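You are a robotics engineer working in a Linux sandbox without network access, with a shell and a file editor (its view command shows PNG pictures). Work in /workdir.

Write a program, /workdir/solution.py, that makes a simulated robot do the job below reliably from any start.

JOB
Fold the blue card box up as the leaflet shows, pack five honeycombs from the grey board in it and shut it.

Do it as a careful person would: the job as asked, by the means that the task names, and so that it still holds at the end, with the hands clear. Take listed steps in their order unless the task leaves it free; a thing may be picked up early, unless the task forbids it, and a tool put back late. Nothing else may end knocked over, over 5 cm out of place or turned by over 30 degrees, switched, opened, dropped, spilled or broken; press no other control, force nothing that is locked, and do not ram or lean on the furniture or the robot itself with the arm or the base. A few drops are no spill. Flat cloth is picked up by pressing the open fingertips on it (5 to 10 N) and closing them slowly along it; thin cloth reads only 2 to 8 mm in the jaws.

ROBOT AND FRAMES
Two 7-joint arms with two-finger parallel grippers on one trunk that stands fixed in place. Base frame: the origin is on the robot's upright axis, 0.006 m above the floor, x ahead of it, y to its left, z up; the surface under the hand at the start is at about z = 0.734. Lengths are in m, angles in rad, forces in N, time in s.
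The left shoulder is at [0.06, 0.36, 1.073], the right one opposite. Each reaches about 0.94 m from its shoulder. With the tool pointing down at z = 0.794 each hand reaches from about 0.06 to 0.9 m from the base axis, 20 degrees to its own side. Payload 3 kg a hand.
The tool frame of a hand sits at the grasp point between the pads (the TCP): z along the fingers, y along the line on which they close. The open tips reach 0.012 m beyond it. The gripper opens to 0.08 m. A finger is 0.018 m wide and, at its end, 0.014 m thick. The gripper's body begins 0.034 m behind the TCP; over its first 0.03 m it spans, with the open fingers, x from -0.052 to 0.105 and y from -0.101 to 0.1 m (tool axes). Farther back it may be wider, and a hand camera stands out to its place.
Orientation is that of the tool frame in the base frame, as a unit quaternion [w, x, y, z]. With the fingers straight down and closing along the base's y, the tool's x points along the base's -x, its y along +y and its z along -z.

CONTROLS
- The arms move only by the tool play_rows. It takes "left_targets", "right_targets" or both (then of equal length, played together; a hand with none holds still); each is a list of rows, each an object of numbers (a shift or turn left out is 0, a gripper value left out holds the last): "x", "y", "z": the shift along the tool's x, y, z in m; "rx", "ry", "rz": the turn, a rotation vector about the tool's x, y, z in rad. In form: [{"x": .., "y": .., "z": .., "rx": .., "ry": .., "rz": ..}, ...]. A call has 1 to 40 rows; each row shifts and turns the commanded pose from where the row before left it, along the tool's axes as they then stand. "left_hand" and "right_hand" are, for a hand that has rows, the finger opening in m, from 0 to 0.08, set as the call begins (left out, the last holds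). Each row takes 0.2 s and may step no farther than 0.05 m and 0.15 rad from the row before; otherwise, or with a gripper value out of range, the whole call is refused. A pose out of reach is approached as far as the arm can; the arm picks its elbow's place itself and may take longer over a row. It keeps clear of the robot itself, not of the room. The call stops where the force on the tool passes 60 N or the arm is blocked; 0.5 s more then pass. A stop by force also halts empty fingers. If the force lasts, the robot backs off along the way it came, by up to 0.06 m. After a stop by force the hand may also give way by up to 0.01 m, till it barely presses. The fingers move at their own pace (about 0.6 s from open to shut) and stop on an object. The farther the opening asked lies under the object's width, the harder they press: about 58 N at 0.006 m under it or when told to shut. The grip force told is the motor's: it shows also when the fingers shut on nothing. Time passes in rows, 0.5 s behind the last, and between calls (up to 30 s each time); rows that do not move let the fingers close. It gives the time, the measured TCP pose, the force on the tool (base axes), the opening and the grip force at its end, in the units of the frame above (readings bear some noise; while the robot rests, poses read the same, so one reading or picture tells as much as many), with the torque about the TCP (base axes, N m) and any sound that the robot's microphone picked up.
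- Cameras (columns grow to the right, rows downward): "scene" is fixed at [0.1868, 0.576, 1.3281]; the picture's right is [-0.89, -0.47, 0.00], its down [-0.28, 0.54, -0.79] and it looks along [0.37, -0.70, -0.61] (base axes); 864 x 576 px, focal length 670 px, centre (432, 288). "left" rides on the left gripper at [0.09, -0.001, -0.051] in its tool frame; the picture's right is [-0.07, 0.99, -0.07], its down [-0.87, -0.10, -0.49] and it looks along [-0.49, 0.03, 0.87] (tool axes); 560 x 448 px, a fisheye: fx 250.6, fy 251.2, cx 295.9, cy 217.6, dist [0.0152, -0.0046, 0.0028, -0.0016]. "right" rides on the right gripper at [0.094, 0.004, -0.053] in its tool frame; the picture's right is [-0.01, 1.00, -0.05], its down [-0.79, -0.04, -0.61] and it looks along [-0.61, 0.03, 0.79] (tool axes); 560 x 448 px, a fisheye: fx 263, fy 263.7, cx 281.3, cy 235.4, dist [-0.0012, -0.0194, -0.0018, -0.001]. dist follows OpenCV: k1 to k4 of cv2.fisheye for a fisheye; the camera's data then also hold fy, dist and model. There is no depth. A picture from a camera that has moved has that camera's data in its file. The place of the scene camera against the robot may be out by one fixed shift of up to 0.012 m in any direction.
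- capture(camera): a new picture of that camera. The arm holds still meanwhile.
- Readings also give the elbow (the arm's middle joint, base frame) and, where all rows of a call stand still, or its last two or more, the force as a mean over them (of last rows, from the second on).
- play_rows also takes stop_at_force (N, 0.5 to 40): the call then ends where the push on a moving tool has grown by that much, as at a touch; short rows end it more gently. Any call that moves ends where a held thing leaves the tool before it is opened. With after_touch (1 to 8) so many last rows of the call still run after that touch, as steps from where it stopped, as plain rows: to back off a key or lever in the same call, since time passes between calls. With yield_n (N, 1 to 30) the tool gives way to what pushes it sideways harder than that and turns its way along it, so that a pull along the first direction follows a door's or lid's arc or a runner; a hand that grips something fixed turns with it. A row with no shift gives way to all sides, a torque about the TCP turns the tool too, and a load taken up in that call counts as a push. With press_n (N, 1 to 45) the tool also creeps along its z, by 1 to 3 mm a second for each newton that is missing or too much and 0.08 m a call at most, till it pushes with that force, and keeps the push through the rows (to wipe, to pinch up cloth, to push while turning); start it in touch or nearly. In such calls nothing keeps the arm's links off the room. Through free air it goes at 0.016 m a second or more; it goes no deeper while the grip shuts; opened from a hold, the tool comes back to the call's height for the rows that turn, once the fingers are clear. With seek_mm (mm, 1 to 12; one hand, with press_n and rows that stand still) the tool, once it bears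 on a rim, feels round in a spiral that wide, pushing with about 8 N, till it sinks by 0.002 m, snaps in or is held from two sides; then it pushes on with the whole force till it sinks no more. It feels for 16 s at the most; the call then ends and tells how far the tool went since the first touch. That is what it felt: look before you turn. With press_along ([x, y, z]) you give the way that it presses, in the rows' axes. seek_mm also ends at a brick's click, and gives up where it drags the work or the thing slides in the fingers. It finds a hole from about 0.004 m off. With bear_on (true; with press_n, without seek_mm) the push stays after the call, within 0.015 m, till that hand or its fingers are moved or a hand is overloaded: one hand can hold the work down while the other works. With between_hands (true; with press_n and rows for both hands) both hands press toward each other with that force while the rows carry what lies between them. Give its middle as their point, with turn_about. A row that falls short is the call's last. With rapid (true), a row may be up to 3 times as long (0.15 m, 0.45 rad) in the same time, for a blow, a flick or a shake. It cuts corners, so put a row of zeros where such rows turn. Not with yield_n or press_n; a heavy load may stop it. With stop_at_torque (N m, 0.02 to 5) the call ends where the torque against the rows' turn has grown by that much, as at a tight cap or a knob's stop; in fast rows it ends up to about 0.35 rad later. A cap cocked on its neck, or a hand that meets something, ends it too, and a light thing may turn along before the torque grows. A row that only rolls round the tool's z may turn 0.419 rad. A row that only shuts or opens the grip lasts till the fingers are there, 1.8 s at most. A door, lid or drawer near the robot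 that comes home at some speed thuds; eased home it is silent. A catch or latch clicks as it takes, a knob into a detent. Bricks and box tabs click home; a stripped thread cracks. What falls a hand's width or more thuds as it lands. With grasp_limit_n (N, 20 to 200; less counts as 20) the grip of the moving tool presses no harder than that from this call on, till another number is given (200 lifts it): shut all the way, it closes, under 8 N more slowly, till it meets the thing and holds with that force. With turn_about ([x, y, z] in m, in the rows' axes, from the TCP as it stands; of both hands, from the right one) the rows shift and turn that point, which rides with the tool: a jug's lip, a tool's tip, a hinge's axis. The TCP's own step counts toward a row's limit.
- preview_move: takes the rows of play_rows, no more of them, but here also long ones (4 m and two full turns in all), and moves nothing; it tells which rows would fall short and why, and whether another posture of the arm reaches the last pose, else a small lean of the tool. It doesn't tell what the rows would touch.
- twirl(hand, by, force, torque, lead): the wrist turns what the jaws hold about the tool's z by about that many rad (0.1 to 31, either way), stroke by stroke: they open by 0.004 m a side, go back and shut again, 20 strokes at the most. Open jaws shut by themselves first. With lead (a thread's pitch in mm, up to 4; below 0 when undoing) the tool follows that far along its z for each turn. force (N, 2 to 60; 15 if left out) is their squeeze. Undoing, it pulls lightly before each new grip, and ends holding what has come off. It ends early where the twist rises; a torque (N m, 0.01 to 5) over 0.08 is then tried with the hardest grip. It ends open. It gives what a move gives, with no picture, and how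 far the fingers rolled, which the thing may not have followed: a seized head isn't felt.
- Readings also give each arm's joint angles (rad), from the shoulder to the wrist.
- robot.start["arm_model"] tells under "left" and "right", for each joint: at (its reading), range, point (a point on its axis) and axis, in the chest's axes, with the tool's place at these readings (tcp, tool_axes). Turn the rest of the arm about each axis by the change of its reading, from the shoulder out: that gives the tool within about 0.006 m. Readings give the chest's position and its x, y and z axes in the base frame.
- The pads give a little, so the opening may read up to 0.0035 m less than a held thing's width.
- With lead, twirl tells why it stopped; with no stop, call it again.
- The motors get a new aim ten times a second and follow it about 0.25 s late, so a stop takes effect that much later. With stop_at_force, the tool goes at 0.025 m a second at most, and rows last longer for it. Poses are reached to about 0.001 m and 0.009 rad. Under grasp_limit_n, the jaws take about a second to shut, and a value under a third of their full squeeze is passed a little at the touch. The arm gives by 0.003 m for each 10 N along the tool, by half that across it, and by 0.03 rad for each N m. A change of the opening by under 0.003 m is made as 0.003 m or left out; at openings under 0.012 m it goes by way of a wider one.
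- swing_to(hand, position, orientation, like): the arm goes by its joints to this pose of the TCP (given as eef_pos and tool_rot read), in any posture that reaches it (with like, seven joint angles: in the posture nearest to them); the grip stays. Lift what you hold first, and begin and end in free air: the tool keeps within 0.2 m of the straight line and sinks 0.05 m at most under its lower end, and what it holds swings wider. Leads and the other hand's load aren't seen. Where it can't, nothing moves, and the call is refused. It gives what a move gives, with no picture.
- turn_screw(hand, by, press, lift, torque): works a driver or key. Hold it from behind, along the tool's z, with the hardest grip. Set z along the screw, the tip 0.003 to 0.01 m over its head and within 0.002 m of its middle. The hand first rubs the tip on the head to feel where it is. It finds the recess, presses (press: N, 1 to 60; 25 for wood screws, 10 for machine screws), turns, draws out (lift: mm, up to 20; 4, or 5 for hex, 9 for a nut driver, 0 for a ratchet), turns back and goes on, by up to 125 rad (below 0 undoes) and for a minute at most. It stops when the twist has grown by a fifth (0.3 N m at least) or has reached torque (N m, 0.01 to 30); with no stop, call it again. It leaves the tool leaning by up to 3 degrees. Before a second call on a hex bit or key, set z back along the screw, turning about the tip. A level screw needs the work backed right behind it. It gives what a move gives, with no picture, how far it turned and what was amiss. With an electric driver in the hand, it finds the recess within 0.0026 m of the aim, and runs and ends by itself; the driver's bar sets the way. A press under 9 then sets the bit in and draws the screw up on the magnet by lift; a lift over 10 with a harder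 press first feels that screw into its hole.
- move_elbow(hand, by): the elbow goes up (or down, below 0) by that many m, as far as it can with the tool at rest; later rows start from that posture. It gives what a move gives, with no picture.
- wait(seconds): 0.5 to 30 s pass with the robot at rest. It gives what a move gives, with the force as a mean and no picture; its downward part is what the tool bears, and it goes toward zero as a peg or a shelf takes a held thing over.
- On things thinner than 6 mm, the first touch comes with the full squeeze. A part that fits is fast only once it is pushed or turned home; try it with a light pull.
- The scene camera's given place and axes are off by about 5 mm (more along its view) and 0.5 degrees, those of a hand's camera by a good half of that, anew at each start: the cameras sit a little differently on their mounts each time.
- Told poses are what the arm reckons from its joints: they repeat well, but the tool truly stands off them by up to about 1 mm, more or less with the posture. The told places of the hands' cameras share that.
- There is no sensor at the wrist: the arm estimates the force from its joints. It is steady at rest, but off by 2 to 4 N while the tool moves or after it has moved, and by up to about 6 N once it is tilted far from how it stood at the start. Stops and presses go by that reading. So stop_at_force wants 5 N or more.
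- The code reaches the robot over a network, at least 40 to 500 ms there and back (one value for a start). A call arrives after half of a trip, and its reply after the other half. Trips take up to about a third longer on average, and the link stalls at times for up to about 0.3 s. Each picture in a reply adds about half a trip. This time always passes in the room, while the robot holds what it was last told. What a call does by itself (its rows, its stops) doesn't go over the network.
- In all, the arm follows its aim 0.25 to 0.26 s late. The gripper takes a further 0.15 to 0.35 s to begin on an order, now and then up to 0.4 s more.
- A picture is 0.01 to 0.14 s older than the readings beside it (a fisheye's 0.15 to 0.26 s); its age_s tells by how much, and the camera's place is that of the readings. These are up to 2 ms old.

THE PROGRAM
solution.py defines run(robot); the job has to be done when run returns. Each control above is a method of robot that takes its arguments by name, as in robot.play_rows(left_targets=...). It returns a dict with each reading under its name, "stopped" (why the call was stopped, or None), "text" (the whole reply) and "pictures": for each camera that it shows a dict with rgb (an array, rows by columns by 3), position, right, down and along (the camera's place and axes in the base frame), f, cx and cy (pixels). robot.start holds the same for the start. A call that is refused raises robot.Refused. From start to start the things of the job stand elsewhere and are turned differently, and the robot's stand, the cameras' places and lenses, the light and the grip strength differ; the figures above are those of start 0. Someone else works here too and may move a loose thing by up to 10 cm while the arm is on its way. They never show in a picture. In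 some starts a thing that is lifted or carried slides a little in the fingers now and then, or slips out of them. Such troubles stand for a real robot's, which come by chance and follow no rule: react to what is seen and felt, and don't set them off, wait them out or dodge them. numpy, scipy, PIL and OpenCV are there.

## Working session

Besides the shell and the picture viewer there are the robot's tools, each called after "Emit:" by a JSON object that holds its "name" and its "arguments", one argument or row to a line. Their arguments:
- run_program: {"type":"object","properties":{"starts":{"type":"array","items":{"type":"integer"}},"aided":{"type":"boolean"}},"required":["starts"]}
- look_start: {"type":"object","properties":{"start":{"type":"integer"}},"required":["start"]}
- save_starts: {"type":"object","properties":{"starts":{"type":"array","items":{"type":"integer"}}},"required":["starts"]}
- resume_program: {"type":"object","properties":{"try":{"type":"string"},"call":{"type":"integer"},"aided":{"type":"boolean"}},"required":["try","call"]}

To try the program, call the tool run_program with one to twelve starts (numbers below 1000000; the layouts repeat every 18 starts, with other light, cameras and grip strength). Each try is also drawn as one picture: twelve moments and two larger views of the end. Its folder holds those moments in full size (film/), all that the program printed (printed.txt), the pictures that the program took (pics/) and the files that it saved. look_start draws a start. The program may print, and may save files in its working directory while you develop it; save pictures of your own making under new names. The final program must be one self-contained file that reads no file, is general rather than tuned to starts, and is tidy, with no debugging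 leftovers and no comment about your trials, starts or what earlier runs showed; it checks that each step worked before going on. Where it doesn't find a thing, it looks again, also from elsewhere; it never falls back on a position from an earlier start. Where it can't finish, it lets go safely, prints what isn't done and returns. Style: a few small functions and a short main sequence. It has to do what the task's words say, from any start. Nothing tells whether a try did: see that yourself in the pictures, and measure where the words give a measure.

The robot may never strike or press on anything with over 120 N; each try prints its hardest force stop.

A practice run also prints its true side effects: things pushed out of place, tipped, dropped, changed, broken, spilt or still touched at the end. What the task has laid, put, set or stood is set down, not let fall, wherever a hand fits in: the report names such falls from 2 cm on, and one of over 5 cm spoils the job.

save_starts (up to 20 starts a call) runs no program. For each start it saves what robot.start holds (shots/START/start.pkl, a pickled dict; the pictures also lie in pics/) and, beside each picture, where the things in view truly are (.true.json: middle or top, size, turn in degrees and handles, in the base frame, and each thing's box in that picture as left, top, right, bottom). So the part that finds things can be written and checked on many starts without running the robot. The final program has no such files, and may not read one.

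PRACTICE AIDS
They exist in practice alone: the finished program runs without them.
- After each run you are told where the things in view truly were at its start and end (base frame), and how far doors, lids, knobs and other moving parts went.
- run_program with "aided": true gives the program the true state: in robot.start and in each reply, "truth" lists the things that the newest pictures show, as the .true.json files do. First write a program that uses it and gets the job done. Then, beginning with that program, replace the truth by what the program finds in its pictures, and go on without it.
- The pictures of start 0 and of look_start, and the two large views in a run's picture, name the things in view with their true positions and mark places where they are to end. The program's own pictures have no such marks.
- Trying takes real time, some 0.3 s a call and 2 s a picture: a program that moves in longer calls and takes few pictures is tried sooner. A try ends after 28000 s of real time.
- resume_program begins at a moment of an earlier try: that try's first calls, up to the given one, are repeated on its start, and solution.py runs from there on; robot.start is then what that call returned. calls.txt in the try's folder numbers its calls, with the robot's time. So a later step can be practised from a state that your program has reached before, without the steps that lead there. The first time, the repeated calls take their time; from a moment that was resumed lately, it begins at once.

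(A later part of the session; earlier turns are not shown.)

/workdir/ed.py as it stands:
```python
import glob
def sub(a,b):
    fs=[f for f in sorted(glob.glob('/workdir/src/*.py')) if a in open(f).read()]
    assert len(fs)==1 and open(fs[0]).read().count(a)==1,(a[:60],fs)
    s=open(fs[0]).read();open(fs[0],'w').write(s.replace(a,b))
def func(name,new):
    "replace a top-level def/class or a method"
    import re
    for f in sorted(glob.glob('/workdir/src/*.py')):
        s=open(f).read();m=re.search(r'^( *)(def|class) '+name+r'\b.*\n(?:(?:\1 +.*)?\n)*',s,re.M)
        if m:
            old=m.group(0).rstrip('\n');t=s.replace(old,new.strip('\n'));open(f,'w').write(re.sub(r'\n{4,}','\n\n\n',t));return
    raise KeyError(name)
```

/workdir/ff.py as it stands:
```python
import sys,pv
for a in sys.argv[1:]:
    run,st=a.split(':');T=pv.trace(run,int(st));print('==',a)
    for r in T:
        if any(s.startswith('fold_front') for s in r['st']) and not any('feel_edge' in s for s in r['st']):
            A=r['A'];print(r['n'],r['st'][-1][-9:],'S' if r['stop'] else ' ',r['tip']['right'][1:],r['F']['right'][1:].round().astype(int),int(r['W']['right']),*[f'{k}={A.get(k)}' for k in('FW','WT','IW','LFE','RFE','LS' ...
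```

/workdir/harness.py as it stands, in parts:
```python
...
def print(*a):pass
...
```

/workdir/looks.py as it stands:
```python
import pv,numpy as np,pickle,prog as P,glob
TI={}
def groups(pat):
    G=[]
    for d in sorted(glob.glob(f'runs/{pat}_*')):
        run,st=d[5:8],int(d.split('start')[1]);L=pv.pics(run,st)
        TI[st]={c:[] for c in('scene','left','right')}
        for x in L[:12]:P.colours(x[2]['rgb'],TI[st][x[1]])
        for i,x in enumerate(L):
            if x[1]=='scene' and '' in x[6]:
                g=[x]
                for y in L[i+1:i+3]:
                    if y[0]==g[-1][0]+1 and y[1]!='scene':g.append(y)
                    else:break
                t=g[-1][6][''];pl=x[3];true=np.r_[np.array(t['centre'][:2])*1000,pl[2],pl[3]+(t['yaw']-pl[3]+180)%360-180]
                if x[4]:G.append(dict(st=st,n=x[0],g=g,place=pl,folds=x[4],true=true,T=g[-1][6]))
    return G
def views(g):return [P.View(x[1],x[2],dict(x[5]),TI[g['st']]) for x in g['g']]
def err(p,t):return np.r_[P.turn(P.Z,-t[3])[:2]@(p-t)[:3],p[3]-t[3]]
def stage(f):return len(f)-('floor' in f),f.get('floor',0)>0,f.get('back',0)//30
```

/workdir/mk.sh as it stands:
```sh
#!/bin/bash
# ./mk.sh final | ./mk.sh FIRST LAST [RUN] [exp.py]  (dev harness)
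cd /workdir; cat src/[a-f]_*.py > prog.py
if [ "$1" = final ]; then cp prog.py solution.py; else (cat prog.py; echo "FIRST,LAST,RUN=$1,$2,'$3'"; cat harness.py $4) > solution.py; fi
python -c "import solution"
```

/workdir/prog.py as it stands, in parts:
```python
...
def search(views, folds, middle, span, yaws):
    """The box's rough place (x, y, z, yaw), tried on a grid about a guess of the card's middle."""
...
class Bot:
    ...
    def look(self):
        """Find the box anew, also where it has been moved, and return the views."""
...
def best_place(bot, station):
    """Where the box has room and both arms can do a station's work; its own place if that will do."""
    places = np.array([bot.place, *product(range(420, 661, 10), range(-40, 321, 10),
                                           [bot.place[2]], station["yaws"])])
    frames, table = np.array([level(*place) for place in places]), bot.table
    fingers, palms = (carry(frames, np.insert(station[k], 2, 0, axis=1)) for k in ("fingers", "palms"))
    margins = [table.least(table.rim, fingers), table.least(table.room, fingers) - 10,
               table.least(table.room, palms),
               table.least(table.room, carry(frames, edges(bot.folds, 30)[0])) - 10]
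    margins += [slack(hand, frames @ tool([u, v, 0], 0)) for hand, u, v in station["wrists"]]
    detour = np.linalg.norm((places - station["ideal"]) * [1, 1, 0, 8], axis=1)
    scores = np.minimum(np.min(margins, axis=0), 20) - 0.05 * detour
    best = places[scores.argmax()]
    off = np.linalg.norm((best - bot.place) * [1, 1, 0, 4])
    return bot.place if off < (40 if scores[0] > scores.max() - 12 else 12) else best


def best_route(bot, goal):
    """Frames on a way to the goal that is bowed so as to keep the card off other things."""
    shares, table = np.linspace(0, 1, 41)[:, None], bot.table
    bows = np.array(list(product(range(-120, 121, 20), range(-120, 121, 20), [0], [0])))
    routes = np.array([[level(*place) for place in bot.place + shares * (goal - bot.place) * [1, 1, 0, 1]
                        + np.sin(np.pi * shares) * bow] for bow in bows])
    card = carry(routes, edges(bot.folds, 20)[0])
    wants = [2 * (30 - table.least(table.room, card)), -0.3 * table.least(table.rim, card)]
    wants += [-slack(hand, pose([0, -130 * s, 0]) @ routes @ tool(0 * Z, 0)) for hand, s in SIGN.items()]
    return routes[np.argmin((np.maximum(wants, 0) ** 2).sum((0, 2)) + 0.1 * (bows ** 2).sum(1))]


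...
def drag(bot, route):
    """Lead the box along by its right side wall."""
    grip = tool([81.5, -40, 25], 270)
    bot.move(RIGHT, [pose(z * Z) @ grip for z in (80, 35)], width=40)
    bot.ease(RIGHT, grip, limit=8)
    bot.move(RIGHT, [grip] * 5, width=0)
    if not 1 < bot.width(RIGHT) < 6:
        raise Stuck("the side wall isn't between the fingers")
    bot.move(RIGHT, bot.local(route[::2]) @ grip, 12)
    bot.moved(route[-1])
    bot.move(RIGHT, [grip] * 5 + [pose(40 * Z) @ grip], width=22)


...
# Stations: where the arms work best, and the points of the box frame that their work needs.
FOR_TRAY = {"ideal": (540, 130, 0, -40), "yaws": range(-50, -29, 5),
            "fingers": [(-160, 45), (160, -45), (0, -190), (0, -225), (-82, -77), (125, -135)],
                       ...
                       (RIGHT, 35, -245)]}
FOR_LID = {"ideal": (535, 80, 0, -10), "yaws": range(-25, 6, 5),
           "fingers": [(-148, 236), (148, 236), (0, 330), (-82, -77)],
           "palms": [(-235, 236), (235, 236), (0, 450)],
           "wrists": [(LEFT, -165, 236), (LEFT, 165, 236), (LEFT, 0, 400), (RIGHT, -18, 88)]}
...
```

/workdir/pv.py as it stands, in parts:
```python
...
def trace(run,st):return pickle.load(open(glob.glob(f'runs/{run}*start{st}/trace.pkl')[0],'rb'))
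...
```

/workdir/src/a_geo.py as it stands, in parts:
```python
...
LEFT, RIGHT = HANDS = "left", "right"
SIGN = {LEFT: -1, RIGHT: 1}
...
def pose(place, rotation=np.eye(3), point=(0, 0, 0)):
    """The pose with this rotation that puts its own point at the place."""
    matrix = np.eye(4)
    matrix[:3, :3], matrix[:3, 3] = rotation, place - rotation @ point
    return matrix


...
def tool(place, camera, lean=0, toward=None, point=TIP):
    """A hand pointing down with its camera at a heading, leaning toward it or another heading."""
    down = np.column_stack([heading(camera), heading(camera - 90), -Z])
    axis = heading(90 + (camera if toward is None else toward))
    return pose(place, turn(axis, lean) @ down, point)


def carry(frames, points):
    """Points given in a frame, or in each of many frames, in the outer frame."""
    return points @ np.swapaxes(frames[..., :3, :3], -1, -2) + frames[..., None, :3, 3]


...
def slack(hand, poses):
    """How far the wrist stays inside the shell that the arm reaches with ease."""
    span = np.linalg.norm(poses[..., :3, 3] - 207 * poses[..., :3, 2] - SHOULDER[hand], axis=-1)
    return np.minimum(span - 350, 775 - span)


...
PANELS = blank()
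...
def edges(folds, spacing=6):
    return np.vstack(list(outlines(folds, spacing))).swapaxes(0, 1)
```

```bash
cd /workdir; cut -c1-190 runs/063_start15/dev.txt; python ff.py 063:15 | cut -c1-100 | sed -n '8,15p'
```

```text
  ! 183 latch:725 {'stopped': 'stopped in row 2 (left hand): the force on the tool passed its limit at 64 N (the readings are from after the stop); the commanded'}
   gauge False 195 [30]
  X fold 195 stopped in row 2 (left hand): the force on the tool passed i ['fold_front:716', 'latch:725']
   drag 203 to [510. 190. 740. -40.] err [-1.1 -4.9  0.7] 0.0
  ! 223 latch:728 {'heard': 'click, click'}
7 front call 232 t 539 err [-0.7 -3.6  0.7] -1.3 RS=89 LS=89 FW=89 WT=86 LBE=86 RFE=90 LFE=90 IW=93 clr 10 l7 edge 227
   drag 243 to [570. 120. 740.  -5.] err [-1.  -0.1  0.7] 0.0
8 flap call 266 t 603 err [0.1 1.  0.7] -0.4 FLAP=36 clr 46 edge l7 250
9 back call 291 t 660 err [1.9 0.9 0.7] -0.3 BW=8 LBE=88 FLAP=31 clr 26 edge bump 268
   secure 302 [ 1.8  3.  10.7] 0.1
10 left wing call 315 t 709 err [ 1.9  2.  10.7] 0.1 LW=94 clr 38 edge edge 308
   secure 326 [ 2.1  2.4 13.7] 0.2
11 right wing call 339 t 762 err [ 2.1  2.4 13.7] 1.2 BW=10 RW=94 clr 24 edge bump 317
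  MOVED? 341 [ 2.1  2.4 13.7] 1.2
   secure 353 [ 2.4 -1.7 14.7] 1.1
12 flap call 363 t 818 err [ 2.4 -1.7 14.7] 1.1 FLAP=93 clr 23 edge bump 343
  MOVED? 374 [ 1.9 -4.8  0.7] 0.7
  ! 384 drag:580 {'right hand out of reach, approached as far as the arm can': 'row 14 (row 14: the arm is stretched; short by 0.009 m and 0.0 rad)'}
  X drag 384 right hand out of reach, approached as far as the arm can ['drag:580']
  X secure 384 right hand out of reach, approached as far as the arm can ['secure:594', 'drag:580']
  X fold 384 right hand out of reach, approached as far as the arm can ['secure:594', 'drag:580']
  ! 393 drag:576 {'right hand out of reach, approached as far as the arm can': 'row 5 (row 5: the arm is stretched; short by 0.005 m and 0.0 rad)'}
  X drag 393 right hand out of reach, approached as far as the arm can ['drag:576']
  X secure 393 right hand out of reach, approached as far as the arm can ['secure:594', 'drag:576']
  X fold 393 right hand out of reach, approached as far as the arm can ['secure:594', 'drag:576']
  ! 401 drag:576 {'right hand out of reach, approached as far as the arm can': 'row 8 (row 8: the arm is stretched; short by 0.005 m and 0.0 rad)'}
  X drag 401 right hand out of reach, approached as far as the arm can ['drag:576']
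  X secure 401 right hand out of reach, approached as far as the arm can ['secure:594', 'drag:576']
  X fold 401 right hand out of reach, approached as far as the arm can ['secure:594', 'drag:576']
  ! 410 drag:580 {'right hand out of reach, approached as far as the arm can': 'row 2 (row 2: the arm is stretched; short by 0.005 m and 0.0 rad)'}
  X drag 410 right hand out of reach, approached as far as the arm can ['drag:580']
  X secure 410 right hand out of reach, approached as far as the arm can ['secure:594', 'drag:580']
  X fold 410 right hand out of reach, approached as far as the arm can ['secure:594', 'drag:580']
13 back call 413 t 901 err [-2.1 -4.7  0.7] -0.2  clr 25 edge bump 365
FAILED Stuck('no success in 4 tries') ['<lambda>:1023', 'persist:952']
175 tride:696   [-72.3  52. ] [-3 13] 16 FW=84 WT=63 IW=10 LFE=100 RFE=99 LS=78 RS=None
176 front:708   [-82.4  51.9] [-3  8] 23 FW=76 WT=77 IW=10 LFE=92 RFE=92 LS=83 RS=None
177 press:392   [-85.6  45.3] [-3 38] 24 FW=71 WT=98 IW=7 LFE=89 RFE=89 LS=90 RS=None
178 relax:398   [-85.1  45.9] [-2 11] 23 FW=71 WT=99 IW=6 LFE=89 RFE=89 LS=90 RS=None
179 tride:696   [-70.9  44.2] [-5  6] 22 FW=87 WT=88 IW=5 LFE=89 RFE=89 LS=90 RS=None
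180 tride:696   [-66.2  45.3] [-3  3] 32 FW=90 WT=78 IW=3 LFE=90 RFE=90 LS=90 RS=None
181 front:715   [-66.5   2.6] [ 2 11] 33 FW=89 WT=97 IW=60 LFE=90 RFE=90 LS=90 RS=90
182 latch:725   [-65.4   2.8] [6 7] 29 FW=89 WT=96 IW=62 LFE=90 RFE=90 LS=90 RS=90
```

```bash
cd /workdir && python - <<'E'
import pv,numpy as np
np.set_printoptions(precision=2,suppress=True,linewidth=220)
for run,st,a,b,h in ('063',15,180,184,'left'),('062',8,333,337,'right'),('062',0,184,187,'left'):
  for r in pv.trace(run,st):
    if a<=r['n']<=b:print(st,r['n'],round(r['t'],1),r['st'][-1],'L',r['F']['left'].round(),'R',r['F']['right'].round(),r['tip'][h].round(1),r['c'],np.array(r['q'][h]),r['err'][0].round(1),r['A'].get('FW'),r['A'].get('WT'),r['A'].get('IW'))
E
grep -n "^18[2-4]\|^ *18[2-4] " runs/063_start15/calls.txt | cut -c1-400; grep -l "passed its limit" runs/0[456]*/dev.txt | xargs grep -h "^  ! .*passed its limit" | cut -c1-120; grep -n -B3 -A3 "^ *336" runs/062_start8/calls.txt | cut -c1-300
```

```text
15 180 432.8 astride:696 L [ 1.  3. 33.] R [ 2. -3.  3.] [-35.3  46.3   4.1] (55, 'l7', 'edge') [-1.52  1.11  1.11  2.48 -1.44  0.81 -0.93] [-0.4  1.1  0.7] 90 78 3
15 181 439.4 fold_front:715 L [ 1.  3. 33.] R [ 3.  2. 11.] [-35.3  46.2   4.1] (13, 'edge', 'edge') [-1.52  1.11  1.11  2.48 -1.44  0.81 -0.93] [-0.4  1.1  0.7] 89 97 60
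15 182 440.5 latch:725 L [ 0.  2. 33.] R [1. 6. 7.] [-35.2  46.2   4.1] (12, 'edge', 'edge') [-1.52  1.11  1.11  2.48 -1.44  0.81 -0.93] [-0.4  1.1  0.7] 89 96 62
15 183 441.6 latch:725 L [-0.  1.  2.] R [ 4. -3.  2.] [-35.3  45.    4.8] (12, 'edge', 'edge') [-1.52  1.11  1.11  2.48 -1.44  0.81 -0.93] [-0.2 -0.3  0.7] 89 93 66
15 184 442.6 let_go:420 L [ 0. -0.  1.] R [ 4. -4.  3.] [-35.1  44.6   4.9] (12, 'edge', 'edge') [-1.52  1.11  1.11  2.49 -1.44  0.81 -0.93] [-0.4  1.1  0.7] 88 89 73
8 333 817.7 fold_back:757 L [-0.  2. -3.] R [ 2.  1. 32.] [-38.4 -42.6   3.3] (15, 'edge', 'l7') [-0.1   0.97  0.82  1.89 -1.05  0.71 -0.07] [-2.   2.9  1.4] 89 92 87
8 334 824.5 wait:378 L [-1.  1. -3.] R [ 2.  0. 32.] [-38.5 -42.7   3.3] (15, 'edge', 'l7') [-0.1   0.97  0.82  1.89 -1.05  0.71 -0.07] [-2.   2.9  1.4] 89 92 87
8 335 827.4 fold_back:759 L [-1. -2. -3.] R [ 1. -0. 32.] [-38.7 -42.5   2.9] (93, 'edge', 'l6') [-0.1   0.98  0.82  1.89 -1.05  0.71 -0.08] [-2.   2.9  0.4] 89 92 87
8 336 828.5 fold_back:760 L [ 1. -1.  0.] R [-0.  1.  4.] [-38.6 -42.7   3.1] (93, 'edge', 'l6') [-0.09  0.97  0.82  1.89 -1.04  0.72 -0.08] [-2.   2.9 -0.6] 89 92 87
8 337 829.9 relax:396 L [ 0. -1.  1.] R [-1. -1. -1.] [-35.7 -40.2  15.8] (90, 'edge', 'l7') [-0.1   0.95  0.84  1.89 -1.02  0.73 -0.09] [-2.   2.9 -0.6] 89 92 87
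0 184 452.4 latch:720 L [ 0. -0. 35.] R [ 0. -0.  1.] [-34.8  44.5   4. ] (13, 'edge', 'edge') [-0.93  1.17  1.07  2.22 -1.42  0.75 -0.41] [ 0.5 -0.6 -0.7] 89 78 90
0 185 453.3 latch:720 L [ 1.  0. 34.] R [-2. -2. -6.] [-34.7  44.7   4. ] (13, 'edge', 'edge') [-0.93  1.17  1.07  2.22 -1.42  0.75 -0.41] [ 0.5 -0.6 -0.7] 89 78 91
0 186 459.9 latch:720 L [ 1.  1. 35.] R [-1. -3. -8.] [-34.8  45.5   4.3] (16, 'edge', 'edge') [-0.93  1.17  1.07  2.22 -1.42  0.75 -0.41] [ 0.5  0.8 -0.7] 90 71 109
0 187 461.1 latch:723 L [1. 1. 3.] R [-0. -1.  0.] [-34.8  45.8   4.7] (16, 'edge', 'edge') [-0.93  1.16  1.07  2.22 -1.41  0.76 -0.41] [-0.9  0.9 -0.7] 90 70 108
182:182 440.5 s play_rows
183:183 441.6 s play_rows
184:184 442.6 s play_rows
  ! 89 feel_edge:550 {'stopped': 'stopped in row 5 (right hand): the force on the tool passed its limit at 94 N (the rea
  ! 153 fold_front:640 {'stopped': 'stopped in row 3 (right hand): the force on the tool passed its limit at 64 N (the r
  ! 213 fold_front:640 {'stopped': 'stopped in row 3 (right hand): the force on the tool passed its limit at 60 N (the r
  ! 224 fold_front:640 {'stopped': 'stopped in row 3 (right hand): the force on the tool passed its limit at 62 N (the r
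  ! 234 fold_front:640 {'stopped': 'stopped in row 3 (right hand): the force on the tool passed its limit at 60 N (the r
  ! 156 exp:930 {'stopped': 'stopped in row 6 (left hand): the force on the tool passed its limit at 62 N (the readings 
  ! 211 fold_front:650 {'stopped': 'stopped in row 3 (right hand): the force on the tool passed its limit at 60 N (the r
  ! 227 fold_front:650 {'stopped': 'stopped in row 3 (right hand): the force on the tool passed its limit at 61 N (the r
  ! 243 fold_front:650 {'stopped': 'stopped in row 2 (right hand): the force on the tool passed its limit at 64 N (the r
  ! 111 relax:389 {'stopped': 'stopped in row 2 (right hand): the force on the tool passed its limit at 60 N (the readin
  ! 125 relax:389 {'stopped': 'stopped in row 2 (right hand): the force on the tool passed its limit at 60 N (the readin
  ! 19 slide:557 {'stopped': 'stopped in row 7 (right hand): the force on the tool passed its limit at 60 N (the reading
  ! 30 slide:557 {'stopped': 'stopped in row 9 (right hand): the force on the tool passed its limit at 60 N (the reading
  ! 187 latch:723 {'stopped': 'stopped in row 3 (left hand): the force on the tool passed its limit at 60 N (the reading
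  ! 283 touch:372 {'stopped': 'stopped in row 6 (left hand): the force on the tool passed its limit at 60 N (the reading
  ! 336 fold_back:760 {'stopped': 'stopped in row 1 (right hand): the force on the tool passed its limit at 60 N (the re
  ! 183 latch:725 {'stopped': 'stopped in row 2 (left hand): the force on the tool passed its limit at 64 N (the reading
333-333 817.7 s play_rows
334-334 824.5 s wait
335-335 827.4 s play_rows
336:336 828.5 s play_rows
337-337 829.9 s play_rows
338-338 831.3 s play_rows
339-339 831.5 s capture
```

```bash
cd /workdir && python - <<'E'
import pv,numpy as np
np.set_printoptions(precision=2,suppress=True,linewidth=220)
for run,st,a,b,h in ('062',6,278,285,'left'),('059',13,17,20,'right'),('059',13,28,31,'right'):
  for r in pv.trace(run,st):
    if a<=r['n']<=b:print(st,r['n'],round(r['t'],1),r['st'][-1],'L',r['F']['left'].round(),'R',r['F']['right'].round(),r['tip'][h].round(1),r['c'],np.array(r['q'][h]),r['W'][h].__round__(1))
E
grep -h "held thing" runs/05[89]*/dev.txt runs/06*/dev.txt -l; grep "held thing" runs/05[89]*/dev.txt runs/06*/dev.txt | cut -c1-110; ls runs/062_start6 runs/062_start6/film; cat runs/062_start6/printed.txt | head
```

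```text
6 278 630.5 press:390 L [-1.  1. -1.] R [ 3.  7. 38.] [-37.2 219.4 189.2] (54, 'edge', 'l6') [-1.45  0.84  1.59  2.37 -1.01  1.08 -0.43] 27.8
6 281 633.9 feel_edge:607 L [-0.  2.  1.] R [ 3.  8. 39.] [-137.9  235.7   43.7] (48, 'edge', 'edge') [-1.5   0.94  1.24  2.62 -1.49  0.88 -0.76] 0.0
6 282 636.0 feel_edge:608 L [-1.  1.  0.] R [ 3.  8. 39.] [-137.3  235.9    7.8] (39, 'edge', 'edge') [-1.41  0.98  1.11  2.58 -1.59  0.85 -0.7 ] 0.0
6 283 637.7 touch:372 L [-1.  2. -1.] R [-0. -1.  2.] [-136.8  236.6    0.3] (39, 'edge', 'edge') [-1.39  0.99  1.09  2.56 -1.61  0.84 -0.7 ] 9.9
6 284 639.0 relax:396 L [-2.  2. -1.] R [-1. -0. -2.] [-136.7  236.8    0.2] (37, 'edge', 'edge') [-1.39  0.99  1.09  2.56 -1.61  0.84 -0.7 ] 0.0
6 285 640.2 rise:427 L [-0.  1. -1.] R [-2.  1.  0.] [-136.6  236.8    0.3] (31, 'l7', 'edge') [-1.39  0.99  1.09  2.56 -1.61  0.84 -0.7 ] 0.0
13 17 44.0 touch:371 L [-1. -1. -4.] R [-1. -1.  2.] [ 85.9 277.9  -1.5] (264, 'edge', 'edge') [-1.18  1.2   1.12  2.04 -1.41  1.01  0.04] 0.0
13 18 45.2 slide:556 L [-1. -2. -2.] R [-0. -2.  2.] [ 81.8 272.5  -0. ] (249, 'edge', 'edge') [-1.17  1.2   1.12  2.04 -1.41  1.01  0.05] 0.0
13 19 47.1 slide:557 L [-3. -5. -3.] R [2. 2. 4.] [ 48.7 269.5   0.5] (252, 'edge', 'edge') [-1.07  1.22  1.11  1.96 -1.39  1.04 -0.02] 9.8
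13 20 49.5 withdraw:428 L [-1. -2. -3.] R [-2. -1.  1.] [ 67.7  79.6 190.2] (180, 'l7', 'edge') [-1.3   1.02  1.67  2.4  -1.11  1.23 -0.17] 0.0
13 28 69.1 touch:371 L [-1. -1. -2.] R [-0. -2.  2.] [121.  140.2  -0.2] (185, 'edge', 'edge') [-1.16  1.11  1.13  2.34 -1.5   0.94  0.27] 0.0
13 29 70.3 slide:556 L [-2. -2. -1.] R [-0. -3.  2.] [114.  140.4   0.1] (170, 'edge', 'edge') [-1.13  1.11  1.12  2.32 -1.5   0.95  0.28] 0.0
13 30 72.7 slide:557 L [-3. -1. -1.] R [ 1. -2.  4.] [ 42.7 141.3   0.3] (170, 'edge', 'edge') [-0.95  1.2   1.13  2.13 -1.44  1.02  0.01] 0.0
13 31 74.6 withdraw:428 L [-2. -1. -2.] R [-1. -3.  1.] [ 86.2  86.1 189.5] (201, 'l7', 'edge') [-1.3   1.02  1.67  2.4  -1.12  1.23 -0.17] 0.0
runs/058_start39/dev.txt
runs/058_start40/dev.txt
runs/059_start13/dev.txt
runs/059_start3/dev.txt
runs/059_start4/dev.txt
runs/062_start0/dev.txt
runs/062_start1/dev.txt
runs/062_start11/dev.txt
runs/062_start15/dev.txt
runs/062_start3/dev.txt
runs/058_start39/dev.txt:  ! 272 fold_front:682 {'stopped': 'stopped in row 27 (right hand): the held thing le
runs/058_start40/dev.txt:  ! 188 latch:692 {'stopped': 'stopped in row 2 (right hand): the held thing left the
runs/059_start13/dev.txt:  ! 199 astride:684 {'stopped': 'stopped in row 2 (right hand): the held thing left t
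runs/059_start3/dev.txt:  ! 182 latch:712 {'stopped': 'stopped in row 2 (right hand): the held thing left the 
runs/059_start4/dev.txt:  ! 193 latch:718 {'stopped': 'stopped in row 7 (right hand): the held thing left the 
runs/062_start0/dev.txt:  ! 184 latch:720 {'stopped': 'stopped in row 2 (right hand): the held thing left the 
runs/062_start1/dev.txt:  ! 403 move_comb:817 {'stopped': 'stopped in row 4 (right hand): the held thing left 
runs/062_start11/dev.txt:  ! 232 fold_front:710 {'stopped': 'stopped in row 3 (right hand): the held thing lef
runs/062_start15/dev.txt:  ! 260 latch:720 {'stopped': 'stopped in row 2 (right hand): the held thing left the
runs/062_start3/dev.txt:  ! 198 latch:720 {'stopped': 'stopped in row 2 (right hand): the held thing left the 
runs/062_start6:
calls.txt
dev.txt
film
film.png
pics
pics.pkl
printed.txt
solution.py
state1.pkl
state10.pkl
state11.pkl
state2.pkl
state3.pkl
state4.pkl
state5.pkl
state6.pkl
state7.pkl
state8.pkl
state9.pkl
trace.pkl

runs/062_start6/film:
00_0s.png
01_75s.png
02_134s.png
03_238s.png
04_398s.png
05_494s.png
06_565s.png
07_619s.png
08_696s.png
09_794s.png
10_827s.png
11_861s.png
```

```bash
cd /workdir
python - <<'E'
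from ed import *
sub("carry(frames, edges(bot.folds, 30)[0])) - 10]",'carry(frames, edges(station["folds"], 30)[0])) - 10]')
sub('FOR_TRAY = {"ideal": (540, 130, 0, -40), "yaws": range(-50, -29, 5),','FOR_TRAY = {"ideal": (540, 130, 0, -40), "yaws": range(-50, -29, 5), "folds": {},')
sub('''"yaws": range(-25, 6, 5),
''','''"yaws": range(-25, 6, 5),
           "folds": {name: 90 for name in PANELS if re.search("side|ear|front", name)},
''')
sub("pose([0, -130 * s, 0]) @ routes","pose([0, 45 - 85 * s, 0]) @ routes")
sub('''    """Lead the box along by its right side wall."""
    grip = tool([81.5, -40, 25], 270)
''','''    """Lead the box along by a side wall: the right one, unless the left is needed for reach."""
    grips = [tool([81.5 * SIGN[side], -40, 25], 270) for side in (RIGHT, LEFT)
             if bot.folds.get(f"{side} side", 0) > 60]
    grip = max(grips, key=lambda grip: min(*slack(RIGHT, route @ grip), 20))
''')
E
./mk.sh 13 15 063; cat > t38.py <<'E'
from looks import *
import sys
np.set_printoptions(precision=1,suppress=True,linewidth=200)
class B(P.Bot):
    def __init__(s,g):s.place,s.folds,s.V=g['place'],g['folds'],views(g)
    def overview(s):return s.V
for pat in sys.argv[1:]:
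  TR={}
  for g in groups(pat):
    if len(g['g'])==2:
        tr=TR.setdefault(g['st'],{r['n']:r for r in pv.trace(pat,g['st'])})
        prev=tr.get(g['n']-1)
        if prev and any('gauge' in s for s in prev['st']):continue
        b=B(g);b.look();d=b.place-g['place'];n=np.linalg.norm(d*[1,1,0,2])
        if n>5:print(g['st'],g['n'],stage(g['folds']),round(n,1),'seen err',err(b.place,g['true']),'known err',err(g['place'],g['true']))
E
python t38.py 063 062
```

```text
15 373 (13, False, 0) 10.2 seen err [ 0.5 -4.7  0.6] known err [-1.8  4.8 -0.7]
0 137 (4, False, 0) 5.5 seen err [-4.5 -0.8  1.8] known err [-0.2 -1.   0. ]
14 302 (13, True, 0) 9.4 seen err [-7.7 -3.5 -0.6] known err [ 1.4 -5.6 -0.8]
15 365 (12, True, 0) 5.0 seen err [-2.1 -1.8  0.2] known err [-3.   1.6 -1.6]
15 407 (13, True, 0) 5.4 seen err [-2.  -2.5  0.1] known err [-3.   1.6 -1.6]
3 305 (12, True, 0) 5.4 seen err [ 1.2 -4.2  0.3] known err [ 5.8 -1.4  0.4]
3 319 (13, True, 0) 5.9 seen err [ 0.8 -4.3  0.3] known err [ 5.8 -1.4  0.4]
3 333 (13, True, 0) 5.6 seen err [ 1.1 -4.4  0.2] known err [ 5.8 -1.4  0.4]
3 347 (13, True, 0) 5.8 seen err [ 0.6 -3.7  0.2] known err [ 5.4 -0.4  0.4]
```

```bash
cd /workdir && ./mk.sh 0 15 && python t21.py 0 | cut -c1-150 | sed -n '4p;6p;10p;15,16p'
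```

```text
3 [550 260 -40] m[ 6  6 69] (24 room -50 rim -69 [118  76  11]) (41 room 6 rim 74 [178  31  96]) [490 180 -25] m[  0 -18  76] (41 room 6 rim 64 ) 2
5 [580 160 -35] m[18 24 75] (41 room -35 rim -11 [178 118 102]) [540 110 -10] m[15 12 64] (41 room 34 rim 117 ) 2
9 [510 240 -45] m[ 9 23 57] (41 room 35 rim 21 [173 132 119]) [460 160 -25] m[ 4  8 72] (41 room 32 rim 41 ) 2
14 [530 130 -40] m[18 41 61] (41 room 20 rim 59 [178  70 101]) [580  80 -10] m[15  9 67] (41 room 25 rim 206 ) 2
15 [480 250 -50] m[ 5  8 48] (41 room 13 rim 15 [178  29  97]) [510 140 -25] m[ 0 -2 75] (41 room 13 rim 105 ) 2
```

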